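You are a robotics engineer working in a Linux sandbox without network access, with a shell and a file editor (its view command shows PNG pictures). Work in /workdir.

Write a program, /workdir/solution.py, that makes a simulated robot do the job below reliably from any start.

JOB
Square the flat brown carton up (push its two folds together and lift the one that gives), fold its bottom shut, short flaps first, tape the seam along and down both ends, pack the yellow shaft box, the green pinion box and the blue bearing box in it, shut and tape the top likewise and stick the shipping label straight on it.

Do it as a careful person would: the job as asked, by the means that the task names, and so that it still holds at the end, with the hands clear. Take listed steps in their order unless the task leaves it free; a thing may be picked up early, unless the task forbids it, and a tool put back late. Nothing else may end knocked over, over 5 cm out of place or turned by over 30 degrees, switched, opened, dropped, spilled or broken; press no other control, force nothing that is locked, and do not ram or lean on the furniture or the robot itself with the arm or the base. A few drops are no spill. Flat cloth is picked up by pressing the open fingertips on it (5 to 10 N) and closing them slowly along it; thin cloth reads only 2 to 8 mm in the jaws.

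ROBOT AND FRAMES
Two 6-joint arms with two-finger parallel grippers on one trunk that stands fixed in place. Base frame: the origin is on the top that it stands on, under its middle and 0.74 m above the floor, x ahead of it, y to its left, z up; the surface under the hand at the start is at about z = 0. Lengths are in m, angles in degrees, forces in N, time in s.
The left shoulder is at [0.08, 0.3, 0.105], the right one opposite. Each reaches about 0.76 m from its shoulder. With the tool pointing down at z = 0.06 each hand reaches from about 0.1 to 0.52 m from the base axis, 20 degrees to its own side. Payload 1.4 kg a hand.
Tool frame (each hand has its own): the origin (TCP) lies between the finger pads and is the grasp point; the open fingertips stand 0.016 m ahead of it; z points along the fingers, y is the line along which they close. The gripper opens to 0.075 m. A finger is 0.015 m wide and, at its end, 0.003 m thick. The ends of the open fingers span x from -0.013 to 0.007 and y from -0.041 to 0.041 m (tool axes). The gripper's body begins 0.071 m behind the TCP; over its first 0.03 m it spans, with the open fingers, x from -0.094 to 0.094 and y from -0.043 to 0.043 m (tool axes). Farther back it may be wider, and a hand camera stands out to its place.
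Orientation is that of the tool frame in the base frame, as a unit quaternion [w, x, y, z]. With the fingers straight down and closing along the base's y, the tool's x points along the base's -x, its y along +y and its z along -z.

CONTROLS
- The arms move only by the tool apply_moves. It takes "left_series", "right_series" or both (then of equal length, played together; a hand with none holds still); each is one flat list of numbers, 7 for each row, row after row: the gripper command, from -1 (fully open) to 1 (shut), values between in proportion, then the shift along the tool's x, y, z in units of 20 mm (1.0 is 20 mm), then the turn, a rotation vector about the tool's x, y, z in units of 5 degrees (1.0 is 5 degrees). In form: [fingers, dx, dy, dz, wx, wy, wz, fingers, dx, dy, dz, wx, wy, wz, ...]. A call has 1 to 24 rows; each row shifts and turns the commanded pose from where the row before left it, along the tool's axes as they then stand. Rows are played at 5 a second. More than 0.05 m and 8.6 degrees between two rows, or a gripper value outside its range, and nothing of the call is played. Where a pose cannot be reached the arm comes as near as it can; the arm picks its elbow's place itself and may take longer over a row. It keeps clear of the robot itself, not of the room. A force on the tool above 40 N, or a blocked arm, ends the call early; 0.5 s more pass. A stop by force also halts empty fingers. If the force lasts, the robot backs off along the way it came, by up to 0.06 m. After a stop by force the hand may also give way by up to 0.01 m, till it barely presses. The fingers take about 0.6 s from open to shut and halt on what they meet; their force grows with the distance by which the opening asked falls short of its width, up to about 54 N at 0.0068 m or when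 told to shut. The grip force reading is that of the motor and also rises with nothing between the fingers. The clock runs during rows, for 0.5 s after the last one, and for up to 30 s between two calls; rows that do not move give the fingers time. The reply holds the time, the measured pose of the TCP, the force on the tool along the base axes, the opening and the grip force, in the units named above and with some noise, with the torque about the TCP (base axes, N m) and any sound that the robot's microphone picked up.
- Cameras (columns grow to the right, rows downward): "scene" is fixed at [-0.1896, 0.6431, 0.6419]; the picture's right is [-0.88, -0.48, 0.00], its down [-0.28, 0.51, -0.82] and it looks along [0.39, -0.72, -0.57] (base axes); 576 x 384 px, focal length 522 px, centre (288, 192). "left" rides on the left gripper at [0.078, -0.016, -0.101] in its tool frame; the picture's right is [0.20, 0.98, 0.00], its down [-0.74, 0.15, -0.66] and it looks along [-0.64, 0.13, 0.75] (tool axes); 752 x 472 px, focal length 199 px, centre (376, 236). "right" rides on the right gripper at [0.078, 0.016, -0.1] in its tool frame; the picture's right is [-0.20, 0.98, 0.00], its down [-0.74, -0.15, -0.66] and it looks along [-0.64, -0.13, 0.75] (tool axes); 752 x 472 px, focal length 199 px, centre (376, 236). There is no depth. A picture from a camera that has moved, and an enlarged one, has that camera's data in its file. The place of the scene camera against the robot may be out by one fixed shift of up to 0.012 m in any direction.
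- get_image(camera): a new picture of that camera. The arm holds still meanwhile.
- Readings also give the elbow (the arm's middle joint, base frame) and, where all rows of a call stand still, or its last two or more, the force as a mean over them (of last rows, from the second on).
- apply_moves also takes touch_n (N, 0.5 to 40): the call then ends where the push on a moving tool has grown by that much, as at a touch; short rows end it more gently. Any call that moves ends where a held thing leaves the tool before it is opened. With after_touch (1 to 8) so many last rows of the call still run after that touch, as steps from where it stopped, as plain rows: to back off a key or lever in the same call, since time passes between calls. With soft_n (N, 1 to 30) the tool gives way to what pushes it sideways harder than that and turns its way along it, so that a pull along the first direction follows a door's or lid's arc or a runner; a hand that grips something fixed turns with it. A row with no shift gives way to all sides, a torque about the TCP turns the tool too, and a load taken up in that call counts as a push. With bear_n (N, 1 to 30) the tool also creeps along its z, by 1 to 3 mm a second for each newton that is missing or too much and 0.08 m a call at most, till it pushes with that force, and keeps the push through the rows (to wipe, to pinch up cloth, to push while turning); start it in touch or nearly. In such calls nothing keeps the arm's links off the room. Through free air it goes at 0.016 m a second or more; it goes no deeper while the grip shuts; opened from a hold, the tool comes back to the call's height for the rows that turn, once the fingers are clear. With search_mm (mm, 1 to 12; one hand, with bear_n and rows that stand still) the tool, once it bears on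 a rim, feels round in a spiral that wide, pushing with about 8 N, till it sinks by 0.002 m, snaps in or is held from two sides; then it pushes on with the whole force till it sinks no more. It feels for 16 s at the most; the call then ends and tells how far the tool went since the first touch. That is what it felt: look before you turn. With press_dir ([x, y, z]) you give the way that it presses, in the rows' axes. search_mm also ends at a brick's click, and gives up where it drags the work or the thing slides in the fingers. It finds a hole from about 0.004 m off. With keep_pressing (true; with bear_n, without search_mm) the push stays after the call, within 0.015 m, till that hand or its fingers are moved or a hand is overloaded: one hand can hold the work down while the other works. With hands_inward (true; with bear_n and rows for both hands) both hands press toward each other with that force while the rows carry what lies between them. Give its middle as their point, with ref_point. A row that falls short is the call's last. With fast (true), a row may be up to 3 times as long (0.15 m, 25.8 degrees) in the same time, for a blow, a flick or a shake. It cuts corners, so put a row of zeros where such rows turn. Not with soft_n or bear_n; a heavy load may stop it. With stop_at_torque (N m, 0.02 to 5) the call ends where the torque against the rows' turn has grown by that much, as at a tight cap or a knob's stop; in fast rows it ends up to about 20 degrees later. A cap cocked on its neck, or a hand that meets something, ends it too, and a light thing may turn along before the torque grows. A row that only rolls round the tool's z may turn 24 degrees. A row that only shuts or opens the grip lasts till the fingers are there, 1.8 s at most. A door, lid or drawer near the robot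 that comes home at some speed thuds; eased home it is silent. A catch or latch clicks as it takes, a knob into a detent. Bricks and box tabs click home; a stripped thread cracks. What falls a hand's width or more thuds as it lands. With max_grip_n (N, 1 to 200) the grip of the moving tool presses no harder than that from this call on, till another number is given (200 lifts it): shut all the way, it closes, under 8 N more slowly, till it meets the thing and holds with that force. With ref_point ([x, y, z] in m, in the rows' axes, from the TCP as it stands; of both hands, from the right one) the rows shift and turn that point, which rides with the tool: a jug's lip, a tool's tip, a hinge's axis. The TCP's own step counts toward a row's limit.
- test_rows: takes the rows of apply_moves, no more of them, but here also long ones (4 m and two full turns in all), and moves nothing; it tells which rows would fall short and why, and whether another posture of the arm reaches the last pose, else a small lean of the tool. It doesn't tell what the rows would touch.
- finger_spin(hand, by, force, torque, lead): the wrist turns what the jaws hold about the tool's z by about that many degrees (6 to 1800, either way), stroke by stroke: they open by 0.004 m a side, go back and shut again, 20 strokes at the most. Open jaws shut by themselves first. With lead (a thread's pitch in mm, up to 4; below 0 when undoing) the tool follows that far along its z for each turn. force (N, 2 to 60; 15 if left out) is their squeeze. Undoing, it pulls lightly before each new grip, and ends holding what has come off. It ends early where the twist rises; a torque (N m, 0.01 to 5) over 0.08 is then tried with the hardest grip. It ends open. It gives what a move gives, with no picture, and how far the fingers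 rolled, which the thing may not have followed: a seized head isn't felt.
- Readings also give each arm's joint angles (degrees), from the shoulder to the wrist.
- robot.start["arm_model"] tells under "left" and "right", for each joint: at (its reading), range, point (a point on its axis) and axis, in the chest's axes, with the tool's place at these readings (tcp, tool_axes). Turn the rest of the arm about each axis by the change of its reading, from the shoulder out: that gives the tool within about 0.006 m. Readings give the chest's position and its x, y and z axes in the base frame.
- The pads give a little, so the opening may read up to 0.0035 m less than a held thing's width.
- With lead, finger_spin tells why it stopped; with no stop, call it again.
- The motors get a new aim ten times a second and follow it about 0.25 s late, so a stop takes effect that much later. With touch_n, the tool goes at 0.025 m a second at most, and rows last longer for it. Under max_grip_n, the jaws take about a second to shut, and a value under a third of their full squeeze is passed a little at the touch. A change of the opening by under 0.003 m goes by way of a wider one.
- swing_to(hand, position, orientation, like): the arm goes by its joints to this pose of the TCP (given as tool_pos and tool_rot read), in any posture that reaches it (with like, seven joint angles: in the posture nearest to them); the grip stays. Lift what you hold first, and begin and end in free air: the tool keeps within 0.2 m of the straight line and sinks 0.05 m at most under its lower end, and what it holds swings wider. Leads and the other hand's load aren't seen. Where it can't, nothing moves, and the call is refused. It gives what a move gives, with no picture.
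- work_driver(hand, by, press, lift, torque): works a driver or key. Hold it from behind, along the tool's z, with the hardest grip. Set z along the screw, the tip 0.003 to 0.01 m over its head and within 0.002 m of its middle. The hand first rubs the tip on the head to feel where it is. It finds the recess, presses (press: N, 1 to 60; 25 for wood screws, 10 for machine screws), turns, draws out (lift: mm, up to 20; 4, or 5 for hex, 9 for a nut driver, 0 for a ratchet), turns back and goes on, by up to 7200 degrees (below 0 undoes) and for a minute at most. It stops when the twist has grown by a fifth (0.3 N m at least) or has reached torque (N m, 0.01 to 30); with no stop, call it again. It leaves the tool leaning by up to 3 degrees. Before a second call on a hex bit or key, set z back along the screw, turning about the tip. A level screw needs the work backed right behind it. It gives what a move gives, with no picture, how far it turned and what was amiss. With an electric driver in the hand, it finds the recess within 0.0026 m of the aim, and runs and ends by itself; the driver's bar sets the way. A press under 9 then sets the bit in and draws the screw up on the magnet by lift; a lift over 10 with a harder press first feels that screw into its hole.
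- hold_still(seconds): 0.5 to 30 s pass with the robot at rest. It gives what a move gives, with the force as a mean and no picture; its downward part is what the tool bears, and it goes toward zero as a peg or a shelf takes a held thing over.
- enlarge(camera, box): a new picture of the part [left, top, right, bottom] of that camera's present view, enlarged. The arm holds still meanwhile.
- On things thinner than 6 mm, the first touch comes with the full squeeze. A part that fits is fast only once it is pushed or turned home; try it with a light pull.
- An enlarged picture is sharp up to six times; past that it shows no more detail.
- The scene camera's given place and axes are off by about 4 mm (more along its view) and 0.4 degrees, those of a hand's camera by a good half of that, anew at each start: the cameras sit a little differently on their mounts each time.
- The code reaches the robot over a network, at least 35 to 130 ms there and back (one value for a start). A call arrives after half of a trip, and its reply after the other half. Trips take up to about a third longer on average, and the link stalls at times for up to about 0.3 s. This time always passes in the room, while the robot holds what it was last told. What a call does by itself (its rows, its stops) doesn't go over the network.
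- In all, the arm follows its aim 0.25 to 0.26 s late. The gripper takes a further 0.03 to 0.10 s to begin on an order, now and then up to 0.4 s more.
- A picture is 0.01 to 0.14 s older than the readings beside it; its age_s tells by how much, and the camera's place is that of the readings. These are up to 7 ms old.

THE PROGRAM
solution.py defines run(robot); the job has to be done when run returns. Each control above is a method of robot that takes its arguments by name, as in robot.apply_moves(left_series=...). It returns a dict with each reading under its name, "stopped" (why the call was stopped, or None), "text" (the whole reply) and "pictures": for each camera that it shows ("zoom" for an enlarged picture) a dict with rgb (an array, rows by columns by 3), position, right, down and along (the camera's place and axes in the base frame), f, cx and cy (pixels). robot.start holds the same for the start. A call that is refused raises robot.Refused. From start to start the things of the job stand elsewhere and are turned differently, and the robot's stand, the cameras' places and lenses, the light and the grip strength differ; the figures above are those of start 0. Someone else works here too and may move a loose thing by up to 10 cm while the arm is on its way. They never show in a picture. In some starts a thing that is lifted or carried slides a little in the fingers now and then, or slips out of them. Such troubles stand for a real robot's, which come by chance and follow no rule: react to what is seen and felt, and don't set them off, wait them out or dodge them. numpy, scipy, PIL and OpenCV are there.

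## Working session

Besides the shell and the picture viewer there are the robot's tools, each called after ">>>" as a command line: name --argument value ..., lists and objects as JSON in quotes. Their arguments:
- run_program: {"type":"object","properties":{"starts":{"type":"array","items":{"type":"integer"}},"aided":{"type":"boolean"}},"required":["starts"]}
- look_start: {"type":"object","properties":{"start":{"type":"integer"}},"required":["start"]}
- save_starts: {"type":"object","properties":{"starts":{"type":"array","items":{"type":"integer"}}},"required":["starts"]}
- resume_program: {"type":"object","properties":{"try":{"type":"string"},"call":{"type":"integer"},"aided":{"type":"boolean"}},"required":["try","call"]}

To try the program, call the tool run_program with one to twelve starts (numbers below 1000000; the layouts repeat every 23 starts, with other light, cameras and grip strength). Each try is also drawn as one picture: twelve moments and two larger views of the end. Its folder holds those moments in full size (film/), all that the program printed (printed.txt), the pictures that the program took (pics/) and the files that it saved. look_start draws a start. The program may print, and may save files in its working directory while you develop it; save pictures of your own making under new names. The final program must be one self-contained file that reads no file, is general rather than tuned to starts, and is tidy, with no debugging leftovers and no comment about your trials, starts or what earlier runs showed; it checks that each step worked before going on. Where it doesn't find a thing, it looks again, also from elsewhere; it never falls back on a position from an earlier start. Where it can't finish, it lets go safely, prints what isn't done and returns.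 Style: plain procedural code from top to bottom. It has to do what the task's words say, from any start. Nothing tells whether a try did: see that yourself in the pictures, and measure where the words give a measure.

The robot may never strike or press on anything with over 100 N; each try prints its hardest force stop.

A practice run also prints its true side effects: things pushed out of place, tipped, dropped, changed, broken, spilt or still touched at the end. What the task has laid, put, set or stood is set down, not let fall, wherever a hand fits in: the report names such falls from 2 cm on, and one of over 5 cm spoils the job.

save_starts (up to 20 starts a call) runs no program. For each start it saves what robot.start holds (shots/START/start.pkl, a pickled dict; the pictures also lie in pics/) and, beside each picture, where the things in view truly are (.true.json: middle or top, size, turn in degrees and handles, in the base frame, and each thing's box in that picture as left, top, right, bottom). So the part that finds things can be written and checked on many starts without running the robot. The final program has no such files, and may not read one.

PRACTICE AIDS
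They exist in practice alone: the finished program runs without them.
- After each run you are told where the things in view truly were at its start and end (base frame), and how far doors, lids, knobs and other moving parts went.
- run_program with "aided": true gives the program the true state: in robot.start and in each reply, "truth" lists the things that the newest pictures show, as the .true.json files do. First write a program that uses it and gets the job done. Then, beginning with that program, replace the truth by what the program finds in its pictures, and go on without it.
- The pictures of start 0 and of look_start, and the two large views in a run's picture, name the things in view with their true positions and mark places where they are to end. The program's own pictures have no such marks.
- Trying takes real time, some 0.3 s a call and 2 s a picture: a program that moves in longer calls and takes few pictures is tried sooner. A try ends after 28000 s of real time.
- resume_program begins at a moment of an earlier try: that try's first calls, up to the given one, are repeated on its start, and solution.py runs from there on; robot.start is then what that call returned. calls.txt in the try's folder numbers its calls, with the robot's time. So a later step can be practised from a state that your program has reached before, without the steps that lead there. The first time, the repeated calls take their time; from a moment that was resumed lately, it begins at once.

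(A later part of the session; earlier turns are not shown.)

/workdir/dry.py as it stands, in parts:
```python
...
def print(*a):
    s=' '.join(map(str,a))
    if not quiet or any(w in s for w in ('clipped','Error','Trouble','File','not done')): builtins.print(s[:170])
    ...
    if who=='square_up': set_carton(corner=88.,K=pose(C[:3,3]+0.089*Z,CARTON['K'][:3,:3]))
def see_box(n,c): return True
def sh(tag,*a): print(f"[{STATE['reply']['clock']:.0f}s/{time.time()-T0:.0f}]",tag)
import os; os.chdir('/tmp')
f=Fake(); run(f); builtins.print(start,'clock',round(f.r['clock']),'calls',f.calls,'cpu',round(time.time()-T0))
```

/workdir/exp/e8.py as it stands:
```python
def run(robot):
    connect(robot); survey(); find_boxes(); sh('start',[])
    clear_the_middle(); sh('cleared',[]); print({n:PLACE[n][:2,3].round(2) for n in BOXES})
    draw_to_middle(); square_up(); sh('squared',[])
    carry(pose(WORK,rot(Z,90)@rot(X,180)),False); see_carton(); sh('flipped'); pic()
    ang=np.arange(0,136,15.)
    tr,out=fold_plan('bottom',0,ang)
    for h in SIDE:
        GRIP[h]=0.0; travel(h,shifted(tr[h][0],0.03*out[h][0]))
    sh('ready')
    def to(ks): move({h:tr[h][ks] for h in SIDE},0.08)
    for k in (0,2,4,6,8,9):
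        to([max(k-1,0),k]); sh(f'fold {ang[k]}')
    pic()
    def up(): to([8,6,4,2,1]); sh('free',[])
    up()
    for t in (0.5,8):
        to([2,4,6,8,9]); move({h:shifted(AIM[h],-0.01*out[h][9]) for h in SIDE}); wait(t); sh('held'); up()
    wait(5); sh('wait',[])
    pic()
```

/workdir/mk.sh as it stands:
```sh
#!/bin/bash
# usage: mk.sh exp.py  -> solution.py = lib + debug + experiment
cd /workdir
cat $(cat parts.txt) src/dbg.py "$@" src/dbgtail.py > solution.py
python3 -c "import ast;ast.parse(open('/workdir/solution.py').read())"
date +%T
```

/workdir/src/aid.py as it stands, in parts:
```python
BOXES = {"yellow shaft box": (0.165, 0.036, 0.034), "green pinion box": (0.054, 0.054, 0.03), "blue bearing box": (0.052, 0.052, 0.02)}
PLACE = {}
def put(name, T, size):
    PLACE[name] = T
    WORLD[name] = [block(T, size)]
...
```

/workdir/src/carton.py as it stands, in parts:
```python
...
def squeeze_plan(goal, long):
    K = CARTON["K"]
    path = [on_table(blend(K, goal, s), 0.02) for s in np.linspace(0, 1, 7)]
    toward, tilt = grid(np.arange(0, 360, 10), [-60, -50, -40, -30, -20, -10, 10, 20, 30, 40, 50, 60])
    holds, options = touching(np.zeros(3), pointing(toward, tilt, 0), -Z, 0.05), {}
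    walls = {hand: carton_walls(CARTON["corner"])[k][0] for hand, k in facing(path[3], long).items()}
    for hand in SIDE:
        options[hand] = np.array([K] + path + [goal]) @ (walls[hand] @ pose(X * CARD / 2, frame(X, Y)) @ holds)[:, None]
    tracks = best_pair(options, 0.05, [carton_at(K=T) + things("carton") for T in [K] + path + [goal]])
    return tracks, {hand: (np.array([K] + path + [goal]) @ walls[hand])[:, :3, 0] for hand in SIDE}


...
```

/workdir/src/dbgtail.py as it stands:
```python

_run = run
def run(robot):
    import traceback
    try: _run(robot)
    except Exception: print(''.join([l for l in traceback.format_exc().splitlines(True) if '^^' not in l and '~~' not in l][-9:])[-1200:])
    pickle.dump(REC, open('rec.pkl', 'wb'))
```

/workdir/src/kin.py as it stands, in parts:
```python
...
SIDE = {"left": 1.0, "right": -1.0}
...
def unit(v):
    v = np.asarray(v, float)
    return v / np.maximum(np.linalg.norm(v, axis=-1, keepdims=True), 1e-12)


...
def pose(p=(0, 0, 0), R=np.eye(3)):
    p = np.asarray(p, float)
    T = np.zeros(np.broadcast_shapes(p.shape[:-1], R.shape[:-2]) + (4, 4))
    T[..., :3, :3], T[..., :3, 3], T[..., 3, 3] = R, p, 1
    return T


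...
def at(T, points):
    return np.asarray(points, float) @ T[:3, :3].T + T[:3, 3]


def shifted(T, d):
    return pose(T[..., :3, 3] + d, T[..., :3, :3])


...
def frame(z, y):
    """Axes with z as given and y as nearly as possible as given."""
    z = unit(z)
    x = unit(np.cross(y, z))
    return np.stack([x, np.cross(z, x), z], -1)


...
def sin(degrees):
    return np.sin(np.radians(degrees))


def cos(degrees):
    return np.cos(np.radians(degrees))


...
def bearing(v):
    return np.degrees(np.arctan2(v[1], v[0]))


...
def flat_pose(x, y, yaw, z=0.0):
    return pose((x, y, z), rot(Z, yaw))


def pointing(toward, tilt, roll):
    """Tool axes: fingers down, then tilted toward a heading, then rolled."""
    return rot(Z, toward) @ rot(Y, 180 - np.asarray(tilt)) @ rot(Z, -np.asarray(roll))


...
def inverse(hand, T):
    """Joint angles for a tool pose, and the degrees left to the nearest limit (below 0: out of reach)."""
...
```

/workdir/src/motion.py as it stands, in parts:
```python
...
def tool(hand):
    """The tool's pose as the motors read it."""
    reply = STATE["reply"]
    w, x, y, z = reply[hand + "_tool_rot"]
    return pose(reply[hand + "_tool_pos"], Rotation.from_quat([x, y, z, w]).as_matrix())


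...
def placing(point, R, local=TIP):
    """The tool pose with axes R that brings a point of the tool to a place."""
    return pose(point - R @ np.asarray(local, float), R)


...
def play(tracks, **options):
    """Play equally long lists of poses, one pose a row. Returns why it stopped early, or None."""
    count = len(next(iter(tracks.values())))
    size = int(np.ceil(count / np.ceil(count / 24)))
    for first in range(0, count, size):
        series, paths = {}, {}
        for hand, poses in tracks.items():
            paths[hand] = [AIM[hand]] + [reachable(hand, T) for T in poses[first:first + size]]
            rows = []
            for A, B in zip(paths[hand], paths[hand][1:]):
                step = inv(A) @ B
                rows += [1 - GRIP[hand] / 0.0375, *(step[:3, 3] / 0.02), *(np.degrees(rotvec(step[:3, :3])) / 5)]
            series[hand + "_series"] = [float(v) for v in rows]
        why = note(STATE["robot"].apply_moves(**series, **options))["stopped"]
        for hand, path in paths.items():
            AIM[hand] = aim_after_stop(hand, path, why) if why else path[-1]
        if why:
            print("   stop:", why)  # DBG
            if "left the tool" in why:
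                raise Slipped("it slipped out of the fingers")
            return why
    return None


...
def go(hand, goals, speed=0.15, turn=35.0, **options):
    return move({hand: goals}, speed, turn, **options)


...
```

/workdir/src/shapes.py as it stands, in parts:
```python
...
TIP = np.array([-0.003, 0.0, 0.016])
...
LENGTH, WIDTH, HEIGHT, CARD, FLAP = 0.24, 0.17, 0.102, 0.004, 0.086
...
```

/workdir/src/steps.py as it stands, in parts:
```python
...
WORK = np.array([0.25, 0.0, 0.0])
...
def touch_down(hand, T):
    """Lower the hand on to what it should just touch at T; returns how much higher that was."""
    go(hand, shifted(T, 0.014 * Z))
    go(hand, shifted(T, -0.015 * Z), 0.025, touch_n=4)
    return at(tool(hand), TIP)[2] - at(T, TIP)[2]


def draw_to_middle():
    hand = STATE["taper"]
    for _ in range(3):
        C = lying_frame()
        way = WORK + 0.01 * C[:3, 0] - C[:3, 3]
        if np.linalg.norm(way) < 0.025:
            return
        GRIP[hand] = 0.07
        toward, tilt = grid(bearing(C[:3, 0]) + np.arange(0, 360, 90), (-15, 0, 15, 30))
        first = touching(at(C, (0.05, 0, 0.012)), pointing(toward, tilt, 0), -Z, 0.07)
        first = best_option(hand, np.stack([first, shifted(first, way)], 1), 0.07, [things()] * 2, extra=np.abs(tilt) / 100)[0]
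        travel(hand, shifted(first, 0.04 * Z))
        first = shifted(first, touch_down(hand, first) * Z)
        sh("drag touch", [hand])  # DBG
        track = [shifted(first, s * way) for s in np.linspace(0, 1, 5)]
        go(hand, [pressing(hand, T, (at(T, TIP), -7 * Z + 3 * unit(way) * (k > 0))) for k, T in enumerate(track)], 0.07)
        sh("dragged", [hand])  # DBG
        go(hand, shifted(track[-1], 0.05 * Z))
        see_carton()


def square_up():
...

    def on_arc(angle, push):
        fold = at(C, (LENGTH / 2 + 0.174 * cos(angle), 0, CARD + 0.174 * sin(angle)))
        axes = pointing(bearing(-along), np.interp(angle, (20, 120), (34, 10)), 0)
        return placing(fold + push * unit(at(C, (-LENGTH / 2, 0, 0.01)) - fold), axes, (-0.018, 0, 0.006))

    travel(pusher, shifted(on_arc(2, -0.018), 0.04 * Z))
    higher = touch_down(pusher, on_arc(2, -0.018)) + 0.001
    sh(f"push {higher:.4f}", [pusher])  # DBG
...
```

View /workdir/start0/pics/000_scene.png

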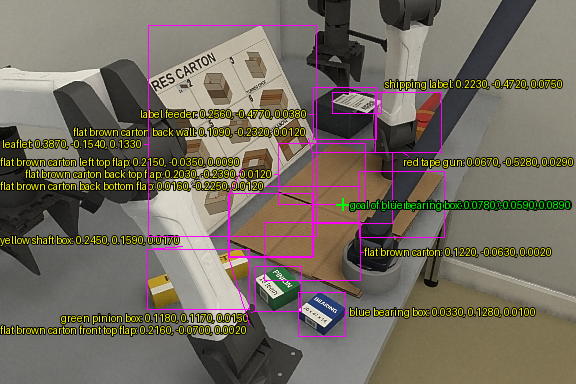

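```bash
cd /workdir && python3 - <<'E'
import re
s=open('src/steps.py').read()
s=s.replace("""        way = WORK + 0.01 * C[:3, 0] - C[:3, 3]
""","""        way = WORK + 0.05 * SIDE[hand] * Y - at(C, 0.075 * X)
""")
s=s.replace("""    def on_arc(angle, push):
        fold = at(C, (LENGTH / 2 + 0.174 * cos(angle), 0, CARD + 0.174 * sin(angle)))
        axes = pointing(bearing(-along), np.interp(angle, (20, 120), (34, 10)), 0)
        return placing(fold + push * unit(at(C, (-LENGTH / 2, 0, 0.01)) - fold), axes, (-0.018, 0, 0.006))

""","""    def on_arc(angle, push):
        fold = at(C, (LENGTH / 2 + 0.174 * cos(angle), 0, CARD + 0.174 * sin(angle)))
        axes = pointing(bearing(-along) + SIDE[pusher] * np.arange(0, 30, 2), np.interp(angle, (20, 120), (34, 10)), 0)
        poses = placing(fold + push * unit(at(C, (-LENGTH / 2, 0, 0.01)) - fold), axes, (-0.018, 0, 0.006))
        return poses[np.argmax(inverse(pusher, poses)[1] > 4)]

""")
open('src/steps.py','w').write(s)
s=open('dry.py').read()
s=s.replace("def see_box(n,c): return True","def see_box(n,c):\n    if n not in PLACE: put(n,flat_pose(0.3,-0.3,0,0.01),BOXES[n])\n    return True")
open('dry.py','w').write(s)
s=open('src/carton.py').read()
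s=s.replace("""    for hand in SIDE:
        options[hand] = np.array([K] + path + [goal]) @ (walls[hand] @ pose(X * CARD / 2, frame(X, Y)) @ holds)[:, None]
""","""    for hand in SIDE:
        options[hand] = np.array([K] + path + [goal]) @ (walls[hand] @ pose(X * CARD / 2, frame(X, Y)) @ holds)[:, None]
""")
open('src/carton.py','w').write(s)
E
./mk.sh exp/e8.py; for s in 1 5 10 19; do python3 dry.py $s -q; done
```

```text
23:24:37
1 clock 147 calls 73 cpu 1
clipped right [ 0.302 -0.194  0.099] [-12.  31. 114.  88.  54. -52.] -0.1
5 clock 145 calls 73 cpu 1
10 clock 148 calls 73 cpu 1
19 clock 133 calls 65 cpu 1
```

>>> run_program --starts '[1,5,19]' --aided true

```text
start 1: the program ran to its end; ended at 94 s after 53 calls; force stops 0; side effects: none; picture: runs/020_start1/film.png
truly, at the start (base frame, m): flat brown carton middle [0.185, 0.155, 0.002], turned 90.0 degrees; yellow shaft box middle [0.191, -0.235, 0.017], turned -6.0 degrees; flat brown carton inside top [0.23, 0.155, 0.089], turned 90.0 degrees; green pinion box middle [0.192, -0.072, 0.015], turned 5.0 degrees; blue bearing box middle [0.334, -0.095, 0.01], turned -155.0 degrees; shipping label middle [0.042, 0.55, 0.075], turned 90.0 degrees; flat brown carton back bottom flap middle [0.279, 0.325, 0.012], turned to 0.0 degrees (shut 90.0, open 0.0); flat brown carton front bottom flap middle [0.279, 0.155, 0.002], turned to 0.0 degrees (shut 90.0, open 0.0); flat brown carton back wall middle [0.185, 0.325, 0.012], turned to 178.0 degrees (shut 90.0, open 0.0); flat brown carton left bottom flap middle [0.275, 0.12, 0.009], turned to 0.0 degrees (shut 90.0, open 0.0); flat brown carton left wall middle [0.185, 0.12, 0.009], turned to 2.0 degrees (shut 90.0, open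 0.0); flat brown carton back top flap middle [0.091, 0.325, 0.012], turned to 0.0 degrees (shut 90.0, open 0.0); flat brown carton front top flap middle [0.091, 0.155, 0.002], turned to 0.0 degrees (shut 90.0, open 0.0); red tape gun middle [0.23, 0.636, 0.029], turned -82.0 degrees; flat brown carton left top flap middle [0.095, 0.12, 0.009], turned to 0.0 degrees (shut 90.0, open 0.0)
truly, at the end (base frame, m): flat brown carton middle [0.256, -0.008, 0.002], turned 99.0 degrees; flat brown carton inside top [0.3, -0.001, 0.089], turned 99.0 degrees; green pinion box middle [0.297, -0.296, 0.015], turned 88.0 degrees; blue bearing box middle [0.199, -0.297, 0.01], turned -1.0 degrees; shipping label middle [0.042, 0.55, 0.075], turned 90.0 degrees; flat brown carton left wall middle [0.261, -0.043, 0.009], turned to 2.0 degrees (shut 90.0, open 0.0); flat brown carton back wall middle [0.23, 0.16, 0.012], turned to 178.0 degrees (shut 90.0, open 0.0); flat brown carton left top flap middle [0.173, -0.056, 0.009], turned to 0.0 degrees (shut 90.0, open 0.0); flat brown carton back bottom flap middle [0.323, 0.174, 0.012], turned to 0.0 degrees (shut 90.0, open 0.0); flat brown carton left bottom flap middle [0.35, -0.029, 0.009], turned to 0.0 degrees (shut 90.0, open 0.0); flat brown carton back top flap middle [0.138, 0.146, 0.012], turned to 0.0 degrees (shut 90.0, open 0.0); flat brown carton front top flap middle [0.163, -0.022, 0.002], turned to 0.1 degrees (shut 90.0, open 0.0); flat brown carton front bottom flap middle [0.349, 0.006, 0.002], turned to 0.1 degrees (shut 90.0, open 0.0); red tape gun middle [0.23, 0.636, 0.029], turned -82.0 degrees; label feeder middle [0.009, 0.55, 0.038], turned 90.0 degrees; leaflet middle [-0.209, 0.19, 0.133], turned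 90.0 degrees
truly, parts that move: flat brown carton back bottom flap turns from 90 (shut) to 0 (open) degrees: 0 at the start, 0 to 0 on the way, 0 at the end; flat brown carton front bottom flap turns from 90 (shut) to 0 (open) degrees: 0 at the start, 0 to 0.1 on the way, 0.1 at the end; flat brown carton back wall turns from 90 (shut) to 0 (open) degrees: 178 at the start, 178 to 178 on the way, 178 at the end; flat brown carton left bottom flap turns from 90 (shut) to 0 (open) degrees: 0 at the start, 0 to 0 on the way, 0 at the end; flat brown carton left wall turns from 90 (shut) to 0 (open) degrees: 2 at the start, 2 to 2 on the way, 2 at the end; flat brown carton back top flap turns from 90 (shut) to 0 (open) degrees: 0 at the start, 0 to 0 on the way, 0 at the end; flat brown carton front top flap turns from 90 (shut) to 0 (open) degrees: 0 at the start, 0 to 0.1 on the way, 0.1 at the end; flat brown carton left top flap turns from 90 (shut) to 0 (open) degrees: 0 at the start, 0 to 0 on the way, 0 at the end

start 5: the program ran to its end; ended at 102 s after 57 calls; force stops 0; side effects: none; picture: runs/020_start5/film.png
truly, at the start (base frame, m): flat brown carton middle [0.316, 0.24, 0.002], turned 101.0 degrees; yellow shaft box middle [0.191, 0.015, 0.017], turned -5.0 degrees; flat brown carton inside top [0.359, 0.249, 0.089], turned 101.0 degrees; green pinion box middle [0.181, -0.083, 0.015], turned -57.0 degrees; blue bearing box middle [0.326, -0.017, 0.01], turned 109.0 degrees; shipping label middle [0.085, 0.606, 0.075], turned 89.0 degrees; flat brown carton front bottom flap middle [0.408, 0.258, 0.002], turned to 0.0 degrees (shut 90.0, open 0.0); flat brown carton left bottom flap middle [0.411, 0.223, 0.009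], turned to 0.0 degrees (shut 90.0, open 0.0); flat brown carton left wall middle [0.322, 0.206, 0.009], turned to 2.0 degrees (shut 90.0, open 0.0); flat brown carton back bottom flap middle [0.374, 0.425, 0.012], turned to 0.0 degrees (shut 90.0, open 0.0); flat brown carton back wall middle [0.282, 0.407, 0.012], turned to 178.0 degrees (shut 90.0, open 0.0); flat brown carton front top flap middle [0.224, 0.222, 0.002], turned to 0.0 degrees (shut 90.0, open 0.0); flat brown carton left top flap middle [0.234, 0.188, 0.009], turned to 0.0 degrees (shut 90.0, open 0.0); flat brown carton back top flap middle [0.19, 0.388, 0.012], turned to 0.0 degrees (shut 90.0, open 0.0); red tape gun middle [0.264, 0.67, 0.029], turned -90.0 degrees
truly, at the end (base frame, m): flat brown carton middle [0.27, -0.026, 0.002], turned 104.0 degrees; yellow shaft box middle [0.266, -0.369, 0.017], turned 178.0 degrees; flat brown carton inside top [0.313, -0.015, 0.089], turned 104.0 degrees; green pinion box middle [0.3, -0.293, 0.015], turned -92.0 degrees; blue bearing box middle [0.199, -0.296, 0.01], turned 89.0 degrees; shipping label middle [0.085, 0.606, 0.075], turned 89.0 degrees; flat brown carton left wall middle [0.279, -0.06, 0.009], turned to 2.0 degrees (shut 90.0, open 0.0); flat brown carton back wall middle [0.229, 0.139, 0.012], turned to 178.0 degrees (shut 90.0, open 0.0); flat brown carton left bottom flap middle [0.366, -0.039, 0.009], turned to 0.0 degrees (shut 90.0, open 0.0); flat brown carton left top flap middle [0.191, -0.082, 0.009], turned to 0.0 degrees (shut 90.0, open 0.0); flat brown carton back bottom flap middle [0.321, 0.161, 0.012], turned to 0.0 degrees (shut 90.0, open 0.0); flat brown carton back top flap middle [0.138, 0.116, 0.012],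 turned to 0.0 degrees (shut 90.0, open 0.0); flat brown carton front bottom flap middle [0.361, -0.004, 0.002], turned to 0.1 degrees (shut 90.0, open 0.0); flat brown carton front top flap middle [0.179, -0.049, 0.002], turned to 0.0 degrees (shut 90.0, open 0.0); leaflet middle [-0.141, 0.305, 0.133], turned 99.0 degrees; label feeder middle [0.052, 0.607, 0.038], turned 89.0 degrees
truly, parts that move: flat brown carton front bottom flap turns from 90 (shut) to 0 (open) degrees: 0 at the start, 0 to 0.1 on the way, 0.1 at the end; flat brown carton left bottom flap turns from 90 (shut) to 0 (open) degrees: 0 at the start, 0 to 0 on the way, 0 at the end; flat brown carton left wall turns from 90 (shut) to 0 (open) degrees: 2 at the start, 2 to 2 on the way, 2 at the end; flat brown carton back bottom flap turns from 90 (shut) to 0 (open) degrees: 0 at the start, 0 to 0 on the way, 0 at the end; flat brown carton back wall turns from 90 (shut) to 0 (open) degrees: 178 at the start, 178 to 178 on the way, 178 at the end; flat brown carton front top flap turns from 90 (shut) to 0 (open) degrees: 0 at the start, 0 to 0 on the way, 0 at the end; flat brown carton left top flap turns from 90 (shut) to 0 (open) degrees: 0 at the start, 0 to 0 on the way, 0 at the end; flat brown carton back top flap turns from 90 (shut) to 0 (open) degrees: 0 at the start, 0 to 0 on the way, 0 at the end

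start 19: the program ran to its end; ended at 93 s after 53 calls; force stops 0; side effects: none; picture: runs/020_start19/film.png
truly, at the start (base frame, m): yellow shaft box middle [0.195, -0.24, 0.017], turned -66.0 degrees; flat brown carton inside top [0.28, 0.105, 0.089], turned 90.0 degrees; green pinion box middle [0.312, -0.3, 0.015], turned 25.0 degrees; shipping label middle [0.092, 0.5, 0.075], turned 90.0 degrees; flat brown carton back bottom flap middle [0.329, 0.275, 0.012], turned to 0.0 degrees (shut 90.0, open 0.0); flat brown carton back wall middle [0.235, 0.275, 0.012], turned to 178.0 degrees (shut 90.0, open 0.0); flat brown carton front bottom flap middle [0.329, 0.105, 0.002], turned to 0.0 degrees (shut 90.0, open 0.0); flat brown carton left bottom flap middle [0.325, 0.07, 0.009], turned to 0.0 degrees (shut 90.0, open 0.0); flat brown carton back top flap middle [0.141, 0.275, 0.012], turned to 0.0 degrees (shut 90.0, open 0.0); flat brown carton left wall middle [0.235, 0.07, 0.009], turned to 2.0 degrees (shut 90.0, open 0.0); red tape gun middle [0.28, 0.586, 0.029], turned -82.0 degrees; flat brown carton left top flap middle [0.145, 0.07, 0.009], turned to 0.0 degrees (shut 90.0, open 0.0); label feeder middle [0.059, 0.5, 0.038], turned 90.0 degrees
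truly, at the end (base frame, m): flat brown carton middle [0.254, -0.007, 0.002], turned 88.0 degrees; yellow shaft box middle [0.258, -0.369, 0.017], turned -1.0 degrees; flat brown carton inside top [0.299, -0.008, 0.089], turned 88.0 degrees; green pinion box middle [0.299, -0.3, 0.015], turned 89.0 degrees; blue bearing box middle [0.228, -0.306, 0.01], turned -4.0 degrees; shipping label middle [0.092, 0.5, 0.075], turned 90.0 degrees; flat brown carton left wall middle [0.253, -0.042, 0.009], turned to 2.0 degrees (shut 90.0, open 0.0); flat brown carton back wall middle [0.259, 0.163, 0.012], turned to 178.0 degrees (shut 90.0, open 0.0); flat brown carton left top flap middle [0.163, -0.039, 0.009], turned to 0.0 degrees (shut 90.0, open 0.0); flat brown carton back top flap middle [0.165, 0.166, 0.012], turned to 0.0 degrees (shut 90.0, open 0.0); flat brown carton left bottom flap middle [0.343, -0.044, 0.009], turned to 0.0 degrees (shut 90.0, open 0.0); flat brown carton back bottom flap middle [0.353, 0.161, 0.012], turned to 0.0 degrees (shut 90.0, open 0.0); flat brown carton front top flap middle [0.16, -0.004, 0.002], turned to 0.1 degrees (shut 90.0, open 0.0); flat brown carton front bottom flap middle [0.348, -0.009, 0.002], turned to 0.1 degrees (shut 90.0, open 0.0); red tape gun middle [0.28, 0.586, 0.029], turned -82.0 degrees; label feeder middle [0.059, 0.5, 0.038], turned 90.0 degrees
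truly, parts that move: flat brown carton back bottom flap turns from 90 (shut) to 0 (open) degrees: 0 at the start, 0 to 0 on the way, 0 at the end; flat brown carton back wall turns from 90 (shut) to 0 (open) degrees: 178 at the start, 178 to 178 on the way, 178 at the end; flat brown carton front bottom flap turns from 90 (shut) to 0 (open) degrees: 0 at the start, 0 to 0.1 on the way, 0.1 at the end; flat brown carton left bottom flap turns from 90 (shut) to 0 (open) degrees: 0 at the start, 0 to 0 on the way, 0 at the end; flat brown carton back top flap turns from 90 (shut) to 0 (open) degrees: 0 at the start, 0 to 0 on the way, 0 at the end; flat brown carton left wall turns from 90 (shut) to 0 (open) degrees: 2 at the start, 2 to 2 on the way, 2 at the end; flat brown carton left top flap turns from 90 (shut) to 0 (open) degrees: 0 at the start, 0 to 0 on the way, 0 at the end; flat brown carton front top flap turns from 90 (shut) to 0 (open) degrees: 0 at the start, 0 to 0.1 on the way, 0.1 at the end
```

```bash
cd /workdir && cat runs/020_start1/log.txt | cut -c1-260; tail -12 runs/020_start19/log.txt | cut -c1-260
```

```text
[0s/0] start: | K[0.185 0.24 0.007] yaw90 up-y~0 c2 b[0?,0,0,0] t[0?,0,0,0]
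[43s/73] cleared: | K[0.185 0.24 0.007] yaw90 up-y~0 c2 b[0?,0,0,0] t[0?,0,0,0]
{'yellow shaft box': array([ 0.26, -0.37]), 'green pinion box': array([ 0.3, -0.3]), 'blue bearing box': array([ 0.2, -0.3])}
   option left 13 cost 0.09 margin 31 room 0.025
   stop: stopped in row 5 (left hand): the force on the tool changed by as much as was asked; the commanded pose now lies on the row's line, as far along as the tool got
[47s/78] drag touch: l[0.183 0.204 0.014] e[-2 -1 0] 0d F[0 1 -1] | K[0.185 0.24 0.007] yaw90 up-y~0 c2 b[0?,0,0,0] t[0?,0,0,0]
[51s/85] dragged: l[0.249 0.031 0.013] e[-12 21 10] 4d F[-1 5 5] | K[0.243 0.076 0.007] yaw99 up-y~0 c2 b[0?,0,0,0] t[0?,0,0,0]
   stop: stopped in row 5 (right hand): the force on the tool changed by as much as was asked; the commanded pose now lies on the row's line, as far along as the tool got
[58s/94] stop: r[0.277 -0.144 0.003] e[0 2 0] 0d F[0 0 0] | K[0.243 0.076 0.007] yaw99 up-y~0 c2 b[0?,0,0,0] t[0?,0,0,0]
   stop: stopped in row 2 (left hand): the force on the tool changed by as much as was asked; the commanded pose now lies on the row's line, as far along as the tool got
[63s/100] push 0.0164: l[0.206 0.309 0.009] e[-1 1 1] 1d F[0 0 1] | K[0.243 0.076 0.007] yaw99 up-y~0 c2 b[0?,0,0,0] t[0?,0,0,0]
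[65s/102] in: l[0.209 0.272 0.016] e[0 4 1] 1d F[1 2 0] r[0.275 -0.129 0.002] e[0 0 -1] 0d F[2 -2 0] | K[0.243 0.076 0.007] yaw99 up-y~0 c2 b[0?,0,0,0] t[0?,0,0,0]
[68s/108] 75: l[0.232 0.15 0.146] e[0 1 -2] 0d F[-2 1 -3] r[0.275 -0.129 0.002] e[0 -1 -1] 0d F[2 -2 1] | K[0.243 0.076 0.007] yaw99 up-y~0 c2 b[0?,0,0,0] t[0?,0,0,0]
[78s/121] 136: l[0.255 -0.004 0.103] e[-1 4 -1] 0d F[0 1 0] r[0.275 -0.129 0.002] e[0 -1 -1] 0d F[1 -1 0] | K[0.243 0.076 0.007] yaw99 up-y~0 c2 b[0?,0,0,0] t[0?,0,0,0]
[89s/137] 136: l[0.256 -0.005 0.103] e[0 3 -1] 0d F[0 1 0] r[0.274 -0.129 0.002] e[0 0 -1] 0d F[1 -1 0] | K[0.243 0.076 0.007] yaw99 up-y~0 c2 b[0?,0,0,0] t[0?,0,0,0]
[94s/145] squared: | K[0.243 0.076 0.007] yaw99 up-y~0 c2 b[0?,0,0,0] t[0?,0,0,0]
   pair 167 400 cost 133.53 0.16 room 0.199
  File "solution.py", line 976, in run
    carry(pose(WORK,rot(Z,90)@rot(X,180)),False); see_carton(); sh('flipped'); pic()
  File "solution.py", line 650, in carry
    tracks, outward = squeeze_plan(goal, long)
  File "solution.py", line 643, in squeeze_plan
    tracks = best_pair(options, 0.05, [carton_at(K=T) + things("carton") for T in [K] + path + [goal]])
  File "solution.py", line 570, in best_pair
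    raise Trouble("the hands have no room")
<run_path>.Trouble: the hands have no room

[93s/140] squared: | K[0.256 0.078 0.007] yaw88 up-y~0 c2 b[0?,0,0,0] t[0?,0,0,0]
   pair 155 412 cost 141.41 0.14 room 0.203
  File "solution.py", line 976, in run
    carry(pose(WORK,rot(Z,90)@rot(X,180)),False); see_carton(); sh('flipped'); pic()
  File "solution.py", line 650, in carry
    tracks, outward = squeeze_plan(goal, long)
  File "solution.py", line 643, in squeeze_plan
    tracks = best_pair(options, 0.05, [carton_at(K=T) + things("carton") for T in [K] + path + [goal]])
  File "solution.py", line 570, in best_pair
    raise Trouble("the hands have no room")
<run_path>.Trouble: the hands have no room
```

```bash
cd /workdir && python3 - <<'E'
s=open('src/steps.py').read()
s=s.replace("""    go(hand, shifted(T, 0.014 * Z))
    go(hand, shifted(T, -0.015 * Z), 0.025, touch_n=4)
    return at(tool(hand), TIP)[2] - at(T, TIP)[2]
""","""    go(hand, shifted(T, 0.012 * Z))
    heights = [1.0]
    for _ in range(6):
        stopped = go(hand, shifted(T, -0.018 * Z), 0.025, touch_n=5)
        heights.append(at(tool(hand), TIP)[2] - at(T, TIP)[2])
        if not stopped or heights[-2] - heights[-1] < 0.0012:
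            break
    print("   touch", np.round(heights[1:], 4))  # DBG
    return heights[-1]
""")
open('src/steps.py','w').write(s)
s=open('src/motion.py').read()
s=s.replace("""            print("   stop:", why)  # DBG""","""            if "as was asked" not in why: print("   stop:", why)  # DBG""")
open('src/motion.py','w').write(s)
E
./mk.sh exp/e8.py
```

```text
23:28:27
```

>>> run_program --starts '[1,5]' --aided true

```text
start 1: the program ran to its end; ended at 119 s after 69 calls; force stops 0; side effects: none; picture: runs/021_start1/film.png
truly, at the start (base frame, m): flat brown carton middle [0.185, 0.155, 0.002], turned 90.0 degrees; yellow shaft box middle [0.191, -0.235, 0.017], turned -6.0 degrees; flat brown carton inside top [0.23, 0.155, 0.089], turned 90.0 degrees; green pinion box middle [0.192, -0.072, 0.015], turned 5.0 degrees; blue bearing box middle [0.334, -0.095, 0.01], turned -155.0 degrees; shipping label middle [0.042, 0.55, 0.075], turned 90.0 degrees; flat brown carton back bottom flap middle [0.279, 0.325, 0.012], turned to 0.0 degrees (shut 90.0, open 0.0); flat brown carton front bottom flap middle [0.279, 0.155, 0.002], turned to 0.0 degrees (shut 90.0, open 0.0); flat brown carton back wall middle [0.185, 0.325, 0.012], turned to 178.0 degrees (shut 90.0, open 0.0); flat brown carton left bottom flap middle [0.275, 0.12, 0.009], turned to 0.0 degrees (shut 90.0, open 0.0); flat brown carton left wall middle [0.185, 0.12, 0.009], turned to 2.0 degrees (shut 90.0, open 0.0); flat brown carton back top flap middle [0.091, 0.325, 0.012], turned to 0.0 degrees (shut 90.0, open 0.0); flat brown carton front top flap middle [0.091, 0.155, 0.002], turned to 0.0 degrees (shut 90.0, open 0.0); red tape gun middle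 [0.23, 0.636, 0.029], turned -82.0 degrees; flat brown carton left top flap middle [0.095, 0.12, 0.009], turned to 0.0 degrees (shut 90.0, open 0.0)
truly, at the end (base frame, m): flat brown carton middle [0.255, -0.008, 0.002], turned 97.0 degrees; flat brown carton inside top [0.299, -0.002, 0.089], turned 97.0 degrees; green pinion box middle [0.298, -0.296, 0.015], turned 88.0 degrees; blue bearing box middle [0.198, -0.3, 0.01], turned 89.0 degrees; shipping label middle [0.042, 0.55, 0.075], turned 90.0 degrees; flat brown carton left wall middle [0.259, -0.042, 0.009], turned to 2.0 degrees (shut 90.0, open 0.0); flat brown carton back wall middle [0.235, 0.161, 0.012], turned to 178.0 degrees (shut 90.0, open 0.0); flat brown carton left top flap middle [0.17, -0.053, 0.009], turned to 0.0 degrees (shut 90.0, open 0.0); flat brown carton back bottom flap middle [0.328, 0.172, 0.012], turned to 0.0 degrees (shut 90.0, open 0.0); flat brown carton left bottom flap middle [0.349, -0.032, 0.009], turned to 0.0 degrees (shut 90.0, open 0.0); flat brown carton back top flap middle [0.141, 0.15, 0.012], turned to 0.0 degrees (shut 90.0, open 0.0); flat brown carton front top flap middle [0.162, -0.019, 0.002], turned to 0.0 degrees (shut 90.0, open 0.0); flat brown carton front bottom flap middle [0.348, 0.004, 0.002], turned to 0.1 degrees (shut 90.0, open 0.0); red tape gun middle [0.23, 0.636, 0.029], turned -82.0 degrees; label feeder middle [0.009, 0.55, 0.038], turned 90.0 degrees; leaflet middle [-0.209, 0.19, 0.133], turned 90.0 degrees
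truly, parts that move: flat brown carton back bottom flap turns from 90 (shut) to 0 (open) degrees: 0 at the start, 0 to 0 on the way, 0 at the end; flat brown carton front bottom flap turns from 90 (shut) to 0 (open) degrees: 0 at the start, 0 to 0.1 on the way, 0.1 at the end; flat brown carton back wall turns from 90 (shut) to 0 (open) degrees: 178 at the start, 178 to 178 on the way, 178 at the end; flat brown carton left bottom flap turns from 90 (shut) to 0 (open) degrees: 0 at the start, 0 to 0 on the way, 0 at the end; flat brown carton left wall turns from 90 (shut) to 0 (open) degrees: 2 at the start, 2 to 2 on the way, 2 at the end; flat brown carton back top flap turns from 90 (shut) to 0 (open) degrees: 0 at the start, 0 to 0 on the way, 0 at the end; flat brown carton front top flap turns from 90 (shut) to 0 (open) degrees: 0 at the start, 0 to 0 on the way, 0 at the end; flat brown carton left top flap turns from 90 (shut) to 0 (open) degrees: 0 at the start, 0 to 0 on the way, 0 at the end

start 5: the program ran to its end; ended at 106 s after 61 calls; force stops 0; side effects: none; picture: runs/021_start5/film.png
truly, at the start (base frame, m): flat brown carton middle [0.316, 0.24, 0.002], turned 101.0 degrees; yellow shaft box middle [0.191, 0.015, 0.017], turned -5.0 degrees; flat brown carton inside top [0.359, 0.249, 0.089], turned 101.0 degrees; green pinion box middle [0.181, -0.083, 0.015], turned -57.0 degrees; blue bearing box middle [0.326, -0.017, 0.01], turned 109.0 degrees; shipping label middle [0.085, 0.606, 0.075], turned 89.0 degrees; flat brown carton front bottom flap middle [0.408, 0.258, 0.002], turned to 0.0 degrees (shut 90.0, open 0.0); flat brown carton left bottom flap middle [0.411, 0.223, 0.009], turned to 0.0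 degrees (shut 90.0, open 0.0); flat brown carton left wall middle [0.322, 0.206, 0.009], turned to 2.0 degrees (shut 90.0, open 0.0); flat brown carton back bottom flap middle [0.374, 0.425, 0.012], turned to 0.0 degrees (shut 90.0, open 0.0); flat brown carton back wall middle [0.282, 0.407, 0.012], turned to 178.0 degrees (shut 90.0, open 0.0); flat brown carton front top flap middle [0.224, 0.222, 0.002], turned to 0.0 degrees (shut 90.0, open 0.0); flat brown carton left top flap middle [0.234, 0.188, 0.009], turned to 0.0 degrees (shut 90.0, open 0.0); flat brown carton back top flap middle [0.19, 0.388, 0.012], turned to 0.0 degrees (shut 90.0, open 0.0); red tape gun middle [0.264, 0.67, 0.029], turned -90.0 degrees
truly, at the end (base frame, m): flat brown carton middle [0.272, -0.026, 0.002], turned 103.0 degrees; yellow shaft box middle [0.266, -0.369, 0.017], turned 178.0 degrees; flat brown carton inside top [0.315, -0.015, 0.089], turned 103.0 degrees; green pinion box middle [0.3, -0.292, 0.015], turned -92.0 degrees; blue bearing box middle [0.198, -0.296, 0.01], turned 89.0 degrees; shipping label middle [0.085, 0.606, 0.075], turned 89.0 degrees; flat brown carton left wall middle [0.28, -0.06, 0.009], turned to 2.0 degrees (shut 90.0, open 0.0); flat brown carton back wall middle [0.233, 0.14, 0.012], turned to 178.0 degrees (shut 90.0, open 0.0); flat brown carton left bottom flap middle [0.368, -0.039, 0.009], turned to 0.0 degrees (shut 90.0, open 0.0); flat brown carton left top flap middle [0.192, -0.081, 0.009], turned to 0.0 degrees (shut 90.0, open 0.0); flat brown carton back top flap middle [0.141, 0.118, 0.012], turned to 0.0 degrees (shut 90.0, open 0.0); flat brown carton back bottom flap middle [0.324, 0.161, 0.012], turned to 0.0 degrees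 (shut 90.0, open 0.0); flat brown carton front bottom flap middle [0.363, -0.004, 0.002], turned to 0.0 degrees (shut 90.0, open 0.0); flat brown carton front top flap middle [0.181, -0.047, 0.002], turned to 0.1 degrees (shut 90.0, open 0.0); leaflet middle [-0.141, 0.305, 0.133], turned 99.0 degrees; label feeder middle [0.052, 0.607, 0.038], turned 89.0 degrees
truly, parts that move: flat brown carton front bottom flap turns from 90 (shut) to 0 (open) degrees: 0 at the start, 0 to 0.1 on the way, 0 at the end; flat brown carton left bottom flap turns from 90 (shut) to 0 (open) degrees: 0 at the start, 0 to 0 on the way, 0 at the end; flat brown carton left wall turns from 90 (shut) to 0 (open) degrees: 2 at the start, 2 to 2 on the way, 2 at the end; flat brown carton back bottom flap turns from 90 (shut) to 0 (open) degrees: 0 at the start, 0 to 0 on the way, 0 at the end; flat brown carton back wall turns from 90 (shut) to 0 (open) degrees: 178 at the start, 178 to 178 on the way, 178 at the end; flat brown carton front top flap turns from 90 (shut) to 0 (open) degrees: 0 at the start, 0 to 0.1 on the way, 0.1 at the end; flat brown carton left top flap turns from 90 (shut) to 0 (open) degrees: 0 at the start, 0 to 0 on the way, 0 at the end; flat brown carton back top flap turns from 90 (shut) to 0 (open) degrees: 0 at the start, 0 to 0 on the way, 0 at the end
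```

```bash
cd /workdir && tail -n +4 runs/021_start1/log.txt | cut -c1-260; tail -n +4 runs/021_start5/log.txt | cut -c1-260
```

```text
[63s/109] cleared: | K[0.185 0.24 0.007] yaw90 up-y~0 c2 b[0?,0,0,0] t[0?,0,0,0]
{'yellow shaft box': array([ 0.26, -0.37]), 'green pinion box': array([ 0.3, -0.3]), 'blue bearing box': array([ 0.2, -0.3])}
   option left 13 cost 0.09 margin 31 room 0.025
   touch [0.0025 0.0023]
[68s/115] drag touch: l[0.183 0.205 0.013] e[-2 0 0] 0d F[1 0 1] | K[0.185 0.24 0.007] yaw90 up-y~0 c2 b[0?,0,0,0] t[0?,0,0,0]
[72s/121] dragged: l[0.249 0.033 0.013] e[-12 23 10] 4d F[-2 5 6] | K[0.244 0.076 0.007] yaw97 up-y~0 c2 b[0?,0,0,0] t[0?,0,0,0]
   touch [ 0.001  -0.0008  0.0008]
[81s/133] stop: r[0.271 -0.145 0.004] e[-1 2 2] 1d F[2 0 0] | K[0.244 0.076 0.007] yaw97 up-y~0 c2 b[0?,0,0,0] t[0?,0,0,0]
   touch [0.0159 0.0155]
[87s/140] push 0.0165: l[0.215 0.309 0.009] e[0 1 3] 1d F[0 1 0] | K[0.244 0.076 0.007] yaw97 up-y~0 c2 b[0?,0,0,0] t[0?,0,0,0]
[89s/143] in: l[0.218 0.271 0.019] e[2 3 3] 1d F[-1 1 0] r[0.27 -0.127 0.007] e[0 3 4] 2d F[1 -1 -1] | K[0.244 0.077 0.007] yaw97 up-y~0 c2 b[0?,0,0,0] t[0?,0,0,0]
[92s/148] 75: l[0.237 0.149 0.148] e[2 1 1] 0d F[-2 2 -2] r[0.27 -0.127 0.007] e[0 3 3] 2d F[1 0 0] | K[0.245 0.076 0.007] yaw97 up-y~0 c2 b[0?,0,0,0] t[0?,0,0,0]
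[102s/162] 136: l[0.257 -0.006 0.104] e[2 4 0] 1d F[0 1 -1] r[0.269 -0.127 0.007] e[0 3 3] 2d F[1 -1 0] | K[0.245 0.077 0.007] yaw97 up-y~0 c2 b[0?,0,0,0] t[0?,0,0,0]
[114s/177] 136: l[0.257 -0.006 0.104] e[2 3 0] 1d F[0 1 0] r[0.269 -0.127 0.007] e[0 3 3] 2d F[1 -1 0] | K[0.245 0.077 0.007] yaw97 up-y~0 c2 b[0?,0,0,0] t[0?,0,0,0]
[119s/187] squared: | K[0.245 0.077 0.007] yaw97 up-y~0 c2 b[0?,0,0,0] t[0?,0,0,0]
   pair 167 400 cost 134.84 0.16 room 0.199
  File "solution.py", line 982, in run
    carry(pose(WORK,rot(Z,90)@rot(X,180)),False); see_carton(); sh('flipped'); pic()
  File "solution.py", line 650, in carry
    tracks, outward = squeeze_plan(goal, long)
  File "solution.py", line 643, in squeeze_plan
    tracks = best_pair(options, 0.05, [carton_at(K=T) + things("carton") for T in [K] + path + [goal]])
  File "solution.py", line 570, in best_pair
    raise Trouble("the hands have no room")
<run_path>.Trouble: the hands have no room

   option left 13 cost 0.09 margin 31 room 0.025
   touch [0.0023 0.0024]
[49s/81] drag touch: l[0.302 0.289 0.013] e[-4 0 0] 0d F[-1 0 0] | K[0.299 0.323 0.007] yaw101 up-y~0 c2 b[0?,0,0,0] t[0?,0,0,0]
[54s/89] dragged: l[0.258 0.018 0.013] e[2 4 10] 1d F[1 4 6] | K[0.257 0.086 0.007] yaw104 up-y~0 c2 b[0?,0,0,0] t[0?,0,0,0]
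   option left 13 cost 0.09 margin 31 room 0.025
   touch [0.0048 0.005 ]
[59s/96] drag touch: l[0.261 0.054 0.016] e[-5 2 0] 1d F[0 1 0] | K[0.257 0.086 0.007] yaw104 up-y~0 c2 b[0?,0,0,0] t[0?,0,0,0]
[61s/101] dragged: l[0.255 0.022 0.014] e[1 6 10] 0d F[-1 4 5] | K[0.252 0.06 0.007] yaw104 up-y~0 c2 b[0?,0,0,0] t[0?,0,0,0]
   touch [-0.002  -0.0018]
[68s/111] stop: r[0.307 -0.156 0.001] e[-1 2 0] 1d F[0 0 0] | K[0.252 0.06 0.007] yaw104 up-y~0 c2 b[0?,0,0,0] t[0?,0,0,0]
   TEXT 72 left hand out of reach, approached as far as the arm can: row 12 (row 12: the arm would meet the robot's body; short by 0.004 m and 4.0 degrees)
   settle left 0.001 5.1
   touch [0.0171 0.0169]
[75s/120] push 0.0179: l[0.195 0.283 0.01 ] e[1 -3 5] 1d F[-1 0 1] | K[0.252 0.06 0.007] yaw104 up-y~0 c2 b[0?,0,0,0] t[0?,0,0,0]
[77s/122] in: l[0.203 0.256 0.019] e[0 7 1] 2d F[-1 3 0] r[0.305 -0.145 0.001] e[1 -4 0] 1d F[2 -5 1] | K[0.253 0.053 0.007] yaw104 up-y~0 c2 b[0?,0,0,0] t[0?,0,0,0]
[80s/128] 75: l[0.236 0.128 0.15 ] e[2 -3 3] 1d F[0 2 -1] r[0.303 -0.142 0.001] e[0 -1 0] 1d F[1 0 0] | K[0.253 0.056 0.007] yaw103 up-y~0 c2 b[0?,0,0,0] t[0?,0,0,0]
[90s/142] 136: l[0.276 -0.024 0.109] e[2 -1 5] 1d F[-1 1 -1] r[0.303 -0.142 0.001] e[0 -1 0] 1d F[1 -2 1] | K[0.253 0.056 0.007] yaw103 up-y~0 c2 b[0?,0,0,0] t[0?,0,0,0]
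[101s/160] 136: l[0.277 -0.023 0.108] e[3 1 4] 1d F[-1 1 -1] r[0.303 -0.141 0.001] e[0 0 0] 1d F[1 -2 1] | K[0.253 0.057 0.007] yaw103 up-y~0 c2 b[0?,0,0,0] t[0?,0,0,0]
[106s/167] squared: | K[0.252 0.057 0.007] yaw103 up-y~0 c2 b[0?,0,0,0] t[0?,0,0,0]
   pair 191 400 cost 137.96 0.22 room 0.192
  File "solution.py", line 982, in run
    carry(pose(WORK,rot(Z,90)@rot(X,180)),False); see_carton(); sh('flipped'); pic()
  File "solution.py", line 650, in carry
    tracks, outward = squeeze_plan(goal, long)
  File "solution.py", line 643, in squeeze_plan
    tracks = best_pair(options, 0.05, [carton_at(K=T) + things("carton") for T in [K] + path + [goal]])
  File "solution.py", line 570, in best_pair
    raise Trouble("the hands have no room")
<run_path>.Trouble: the hands have no room
```

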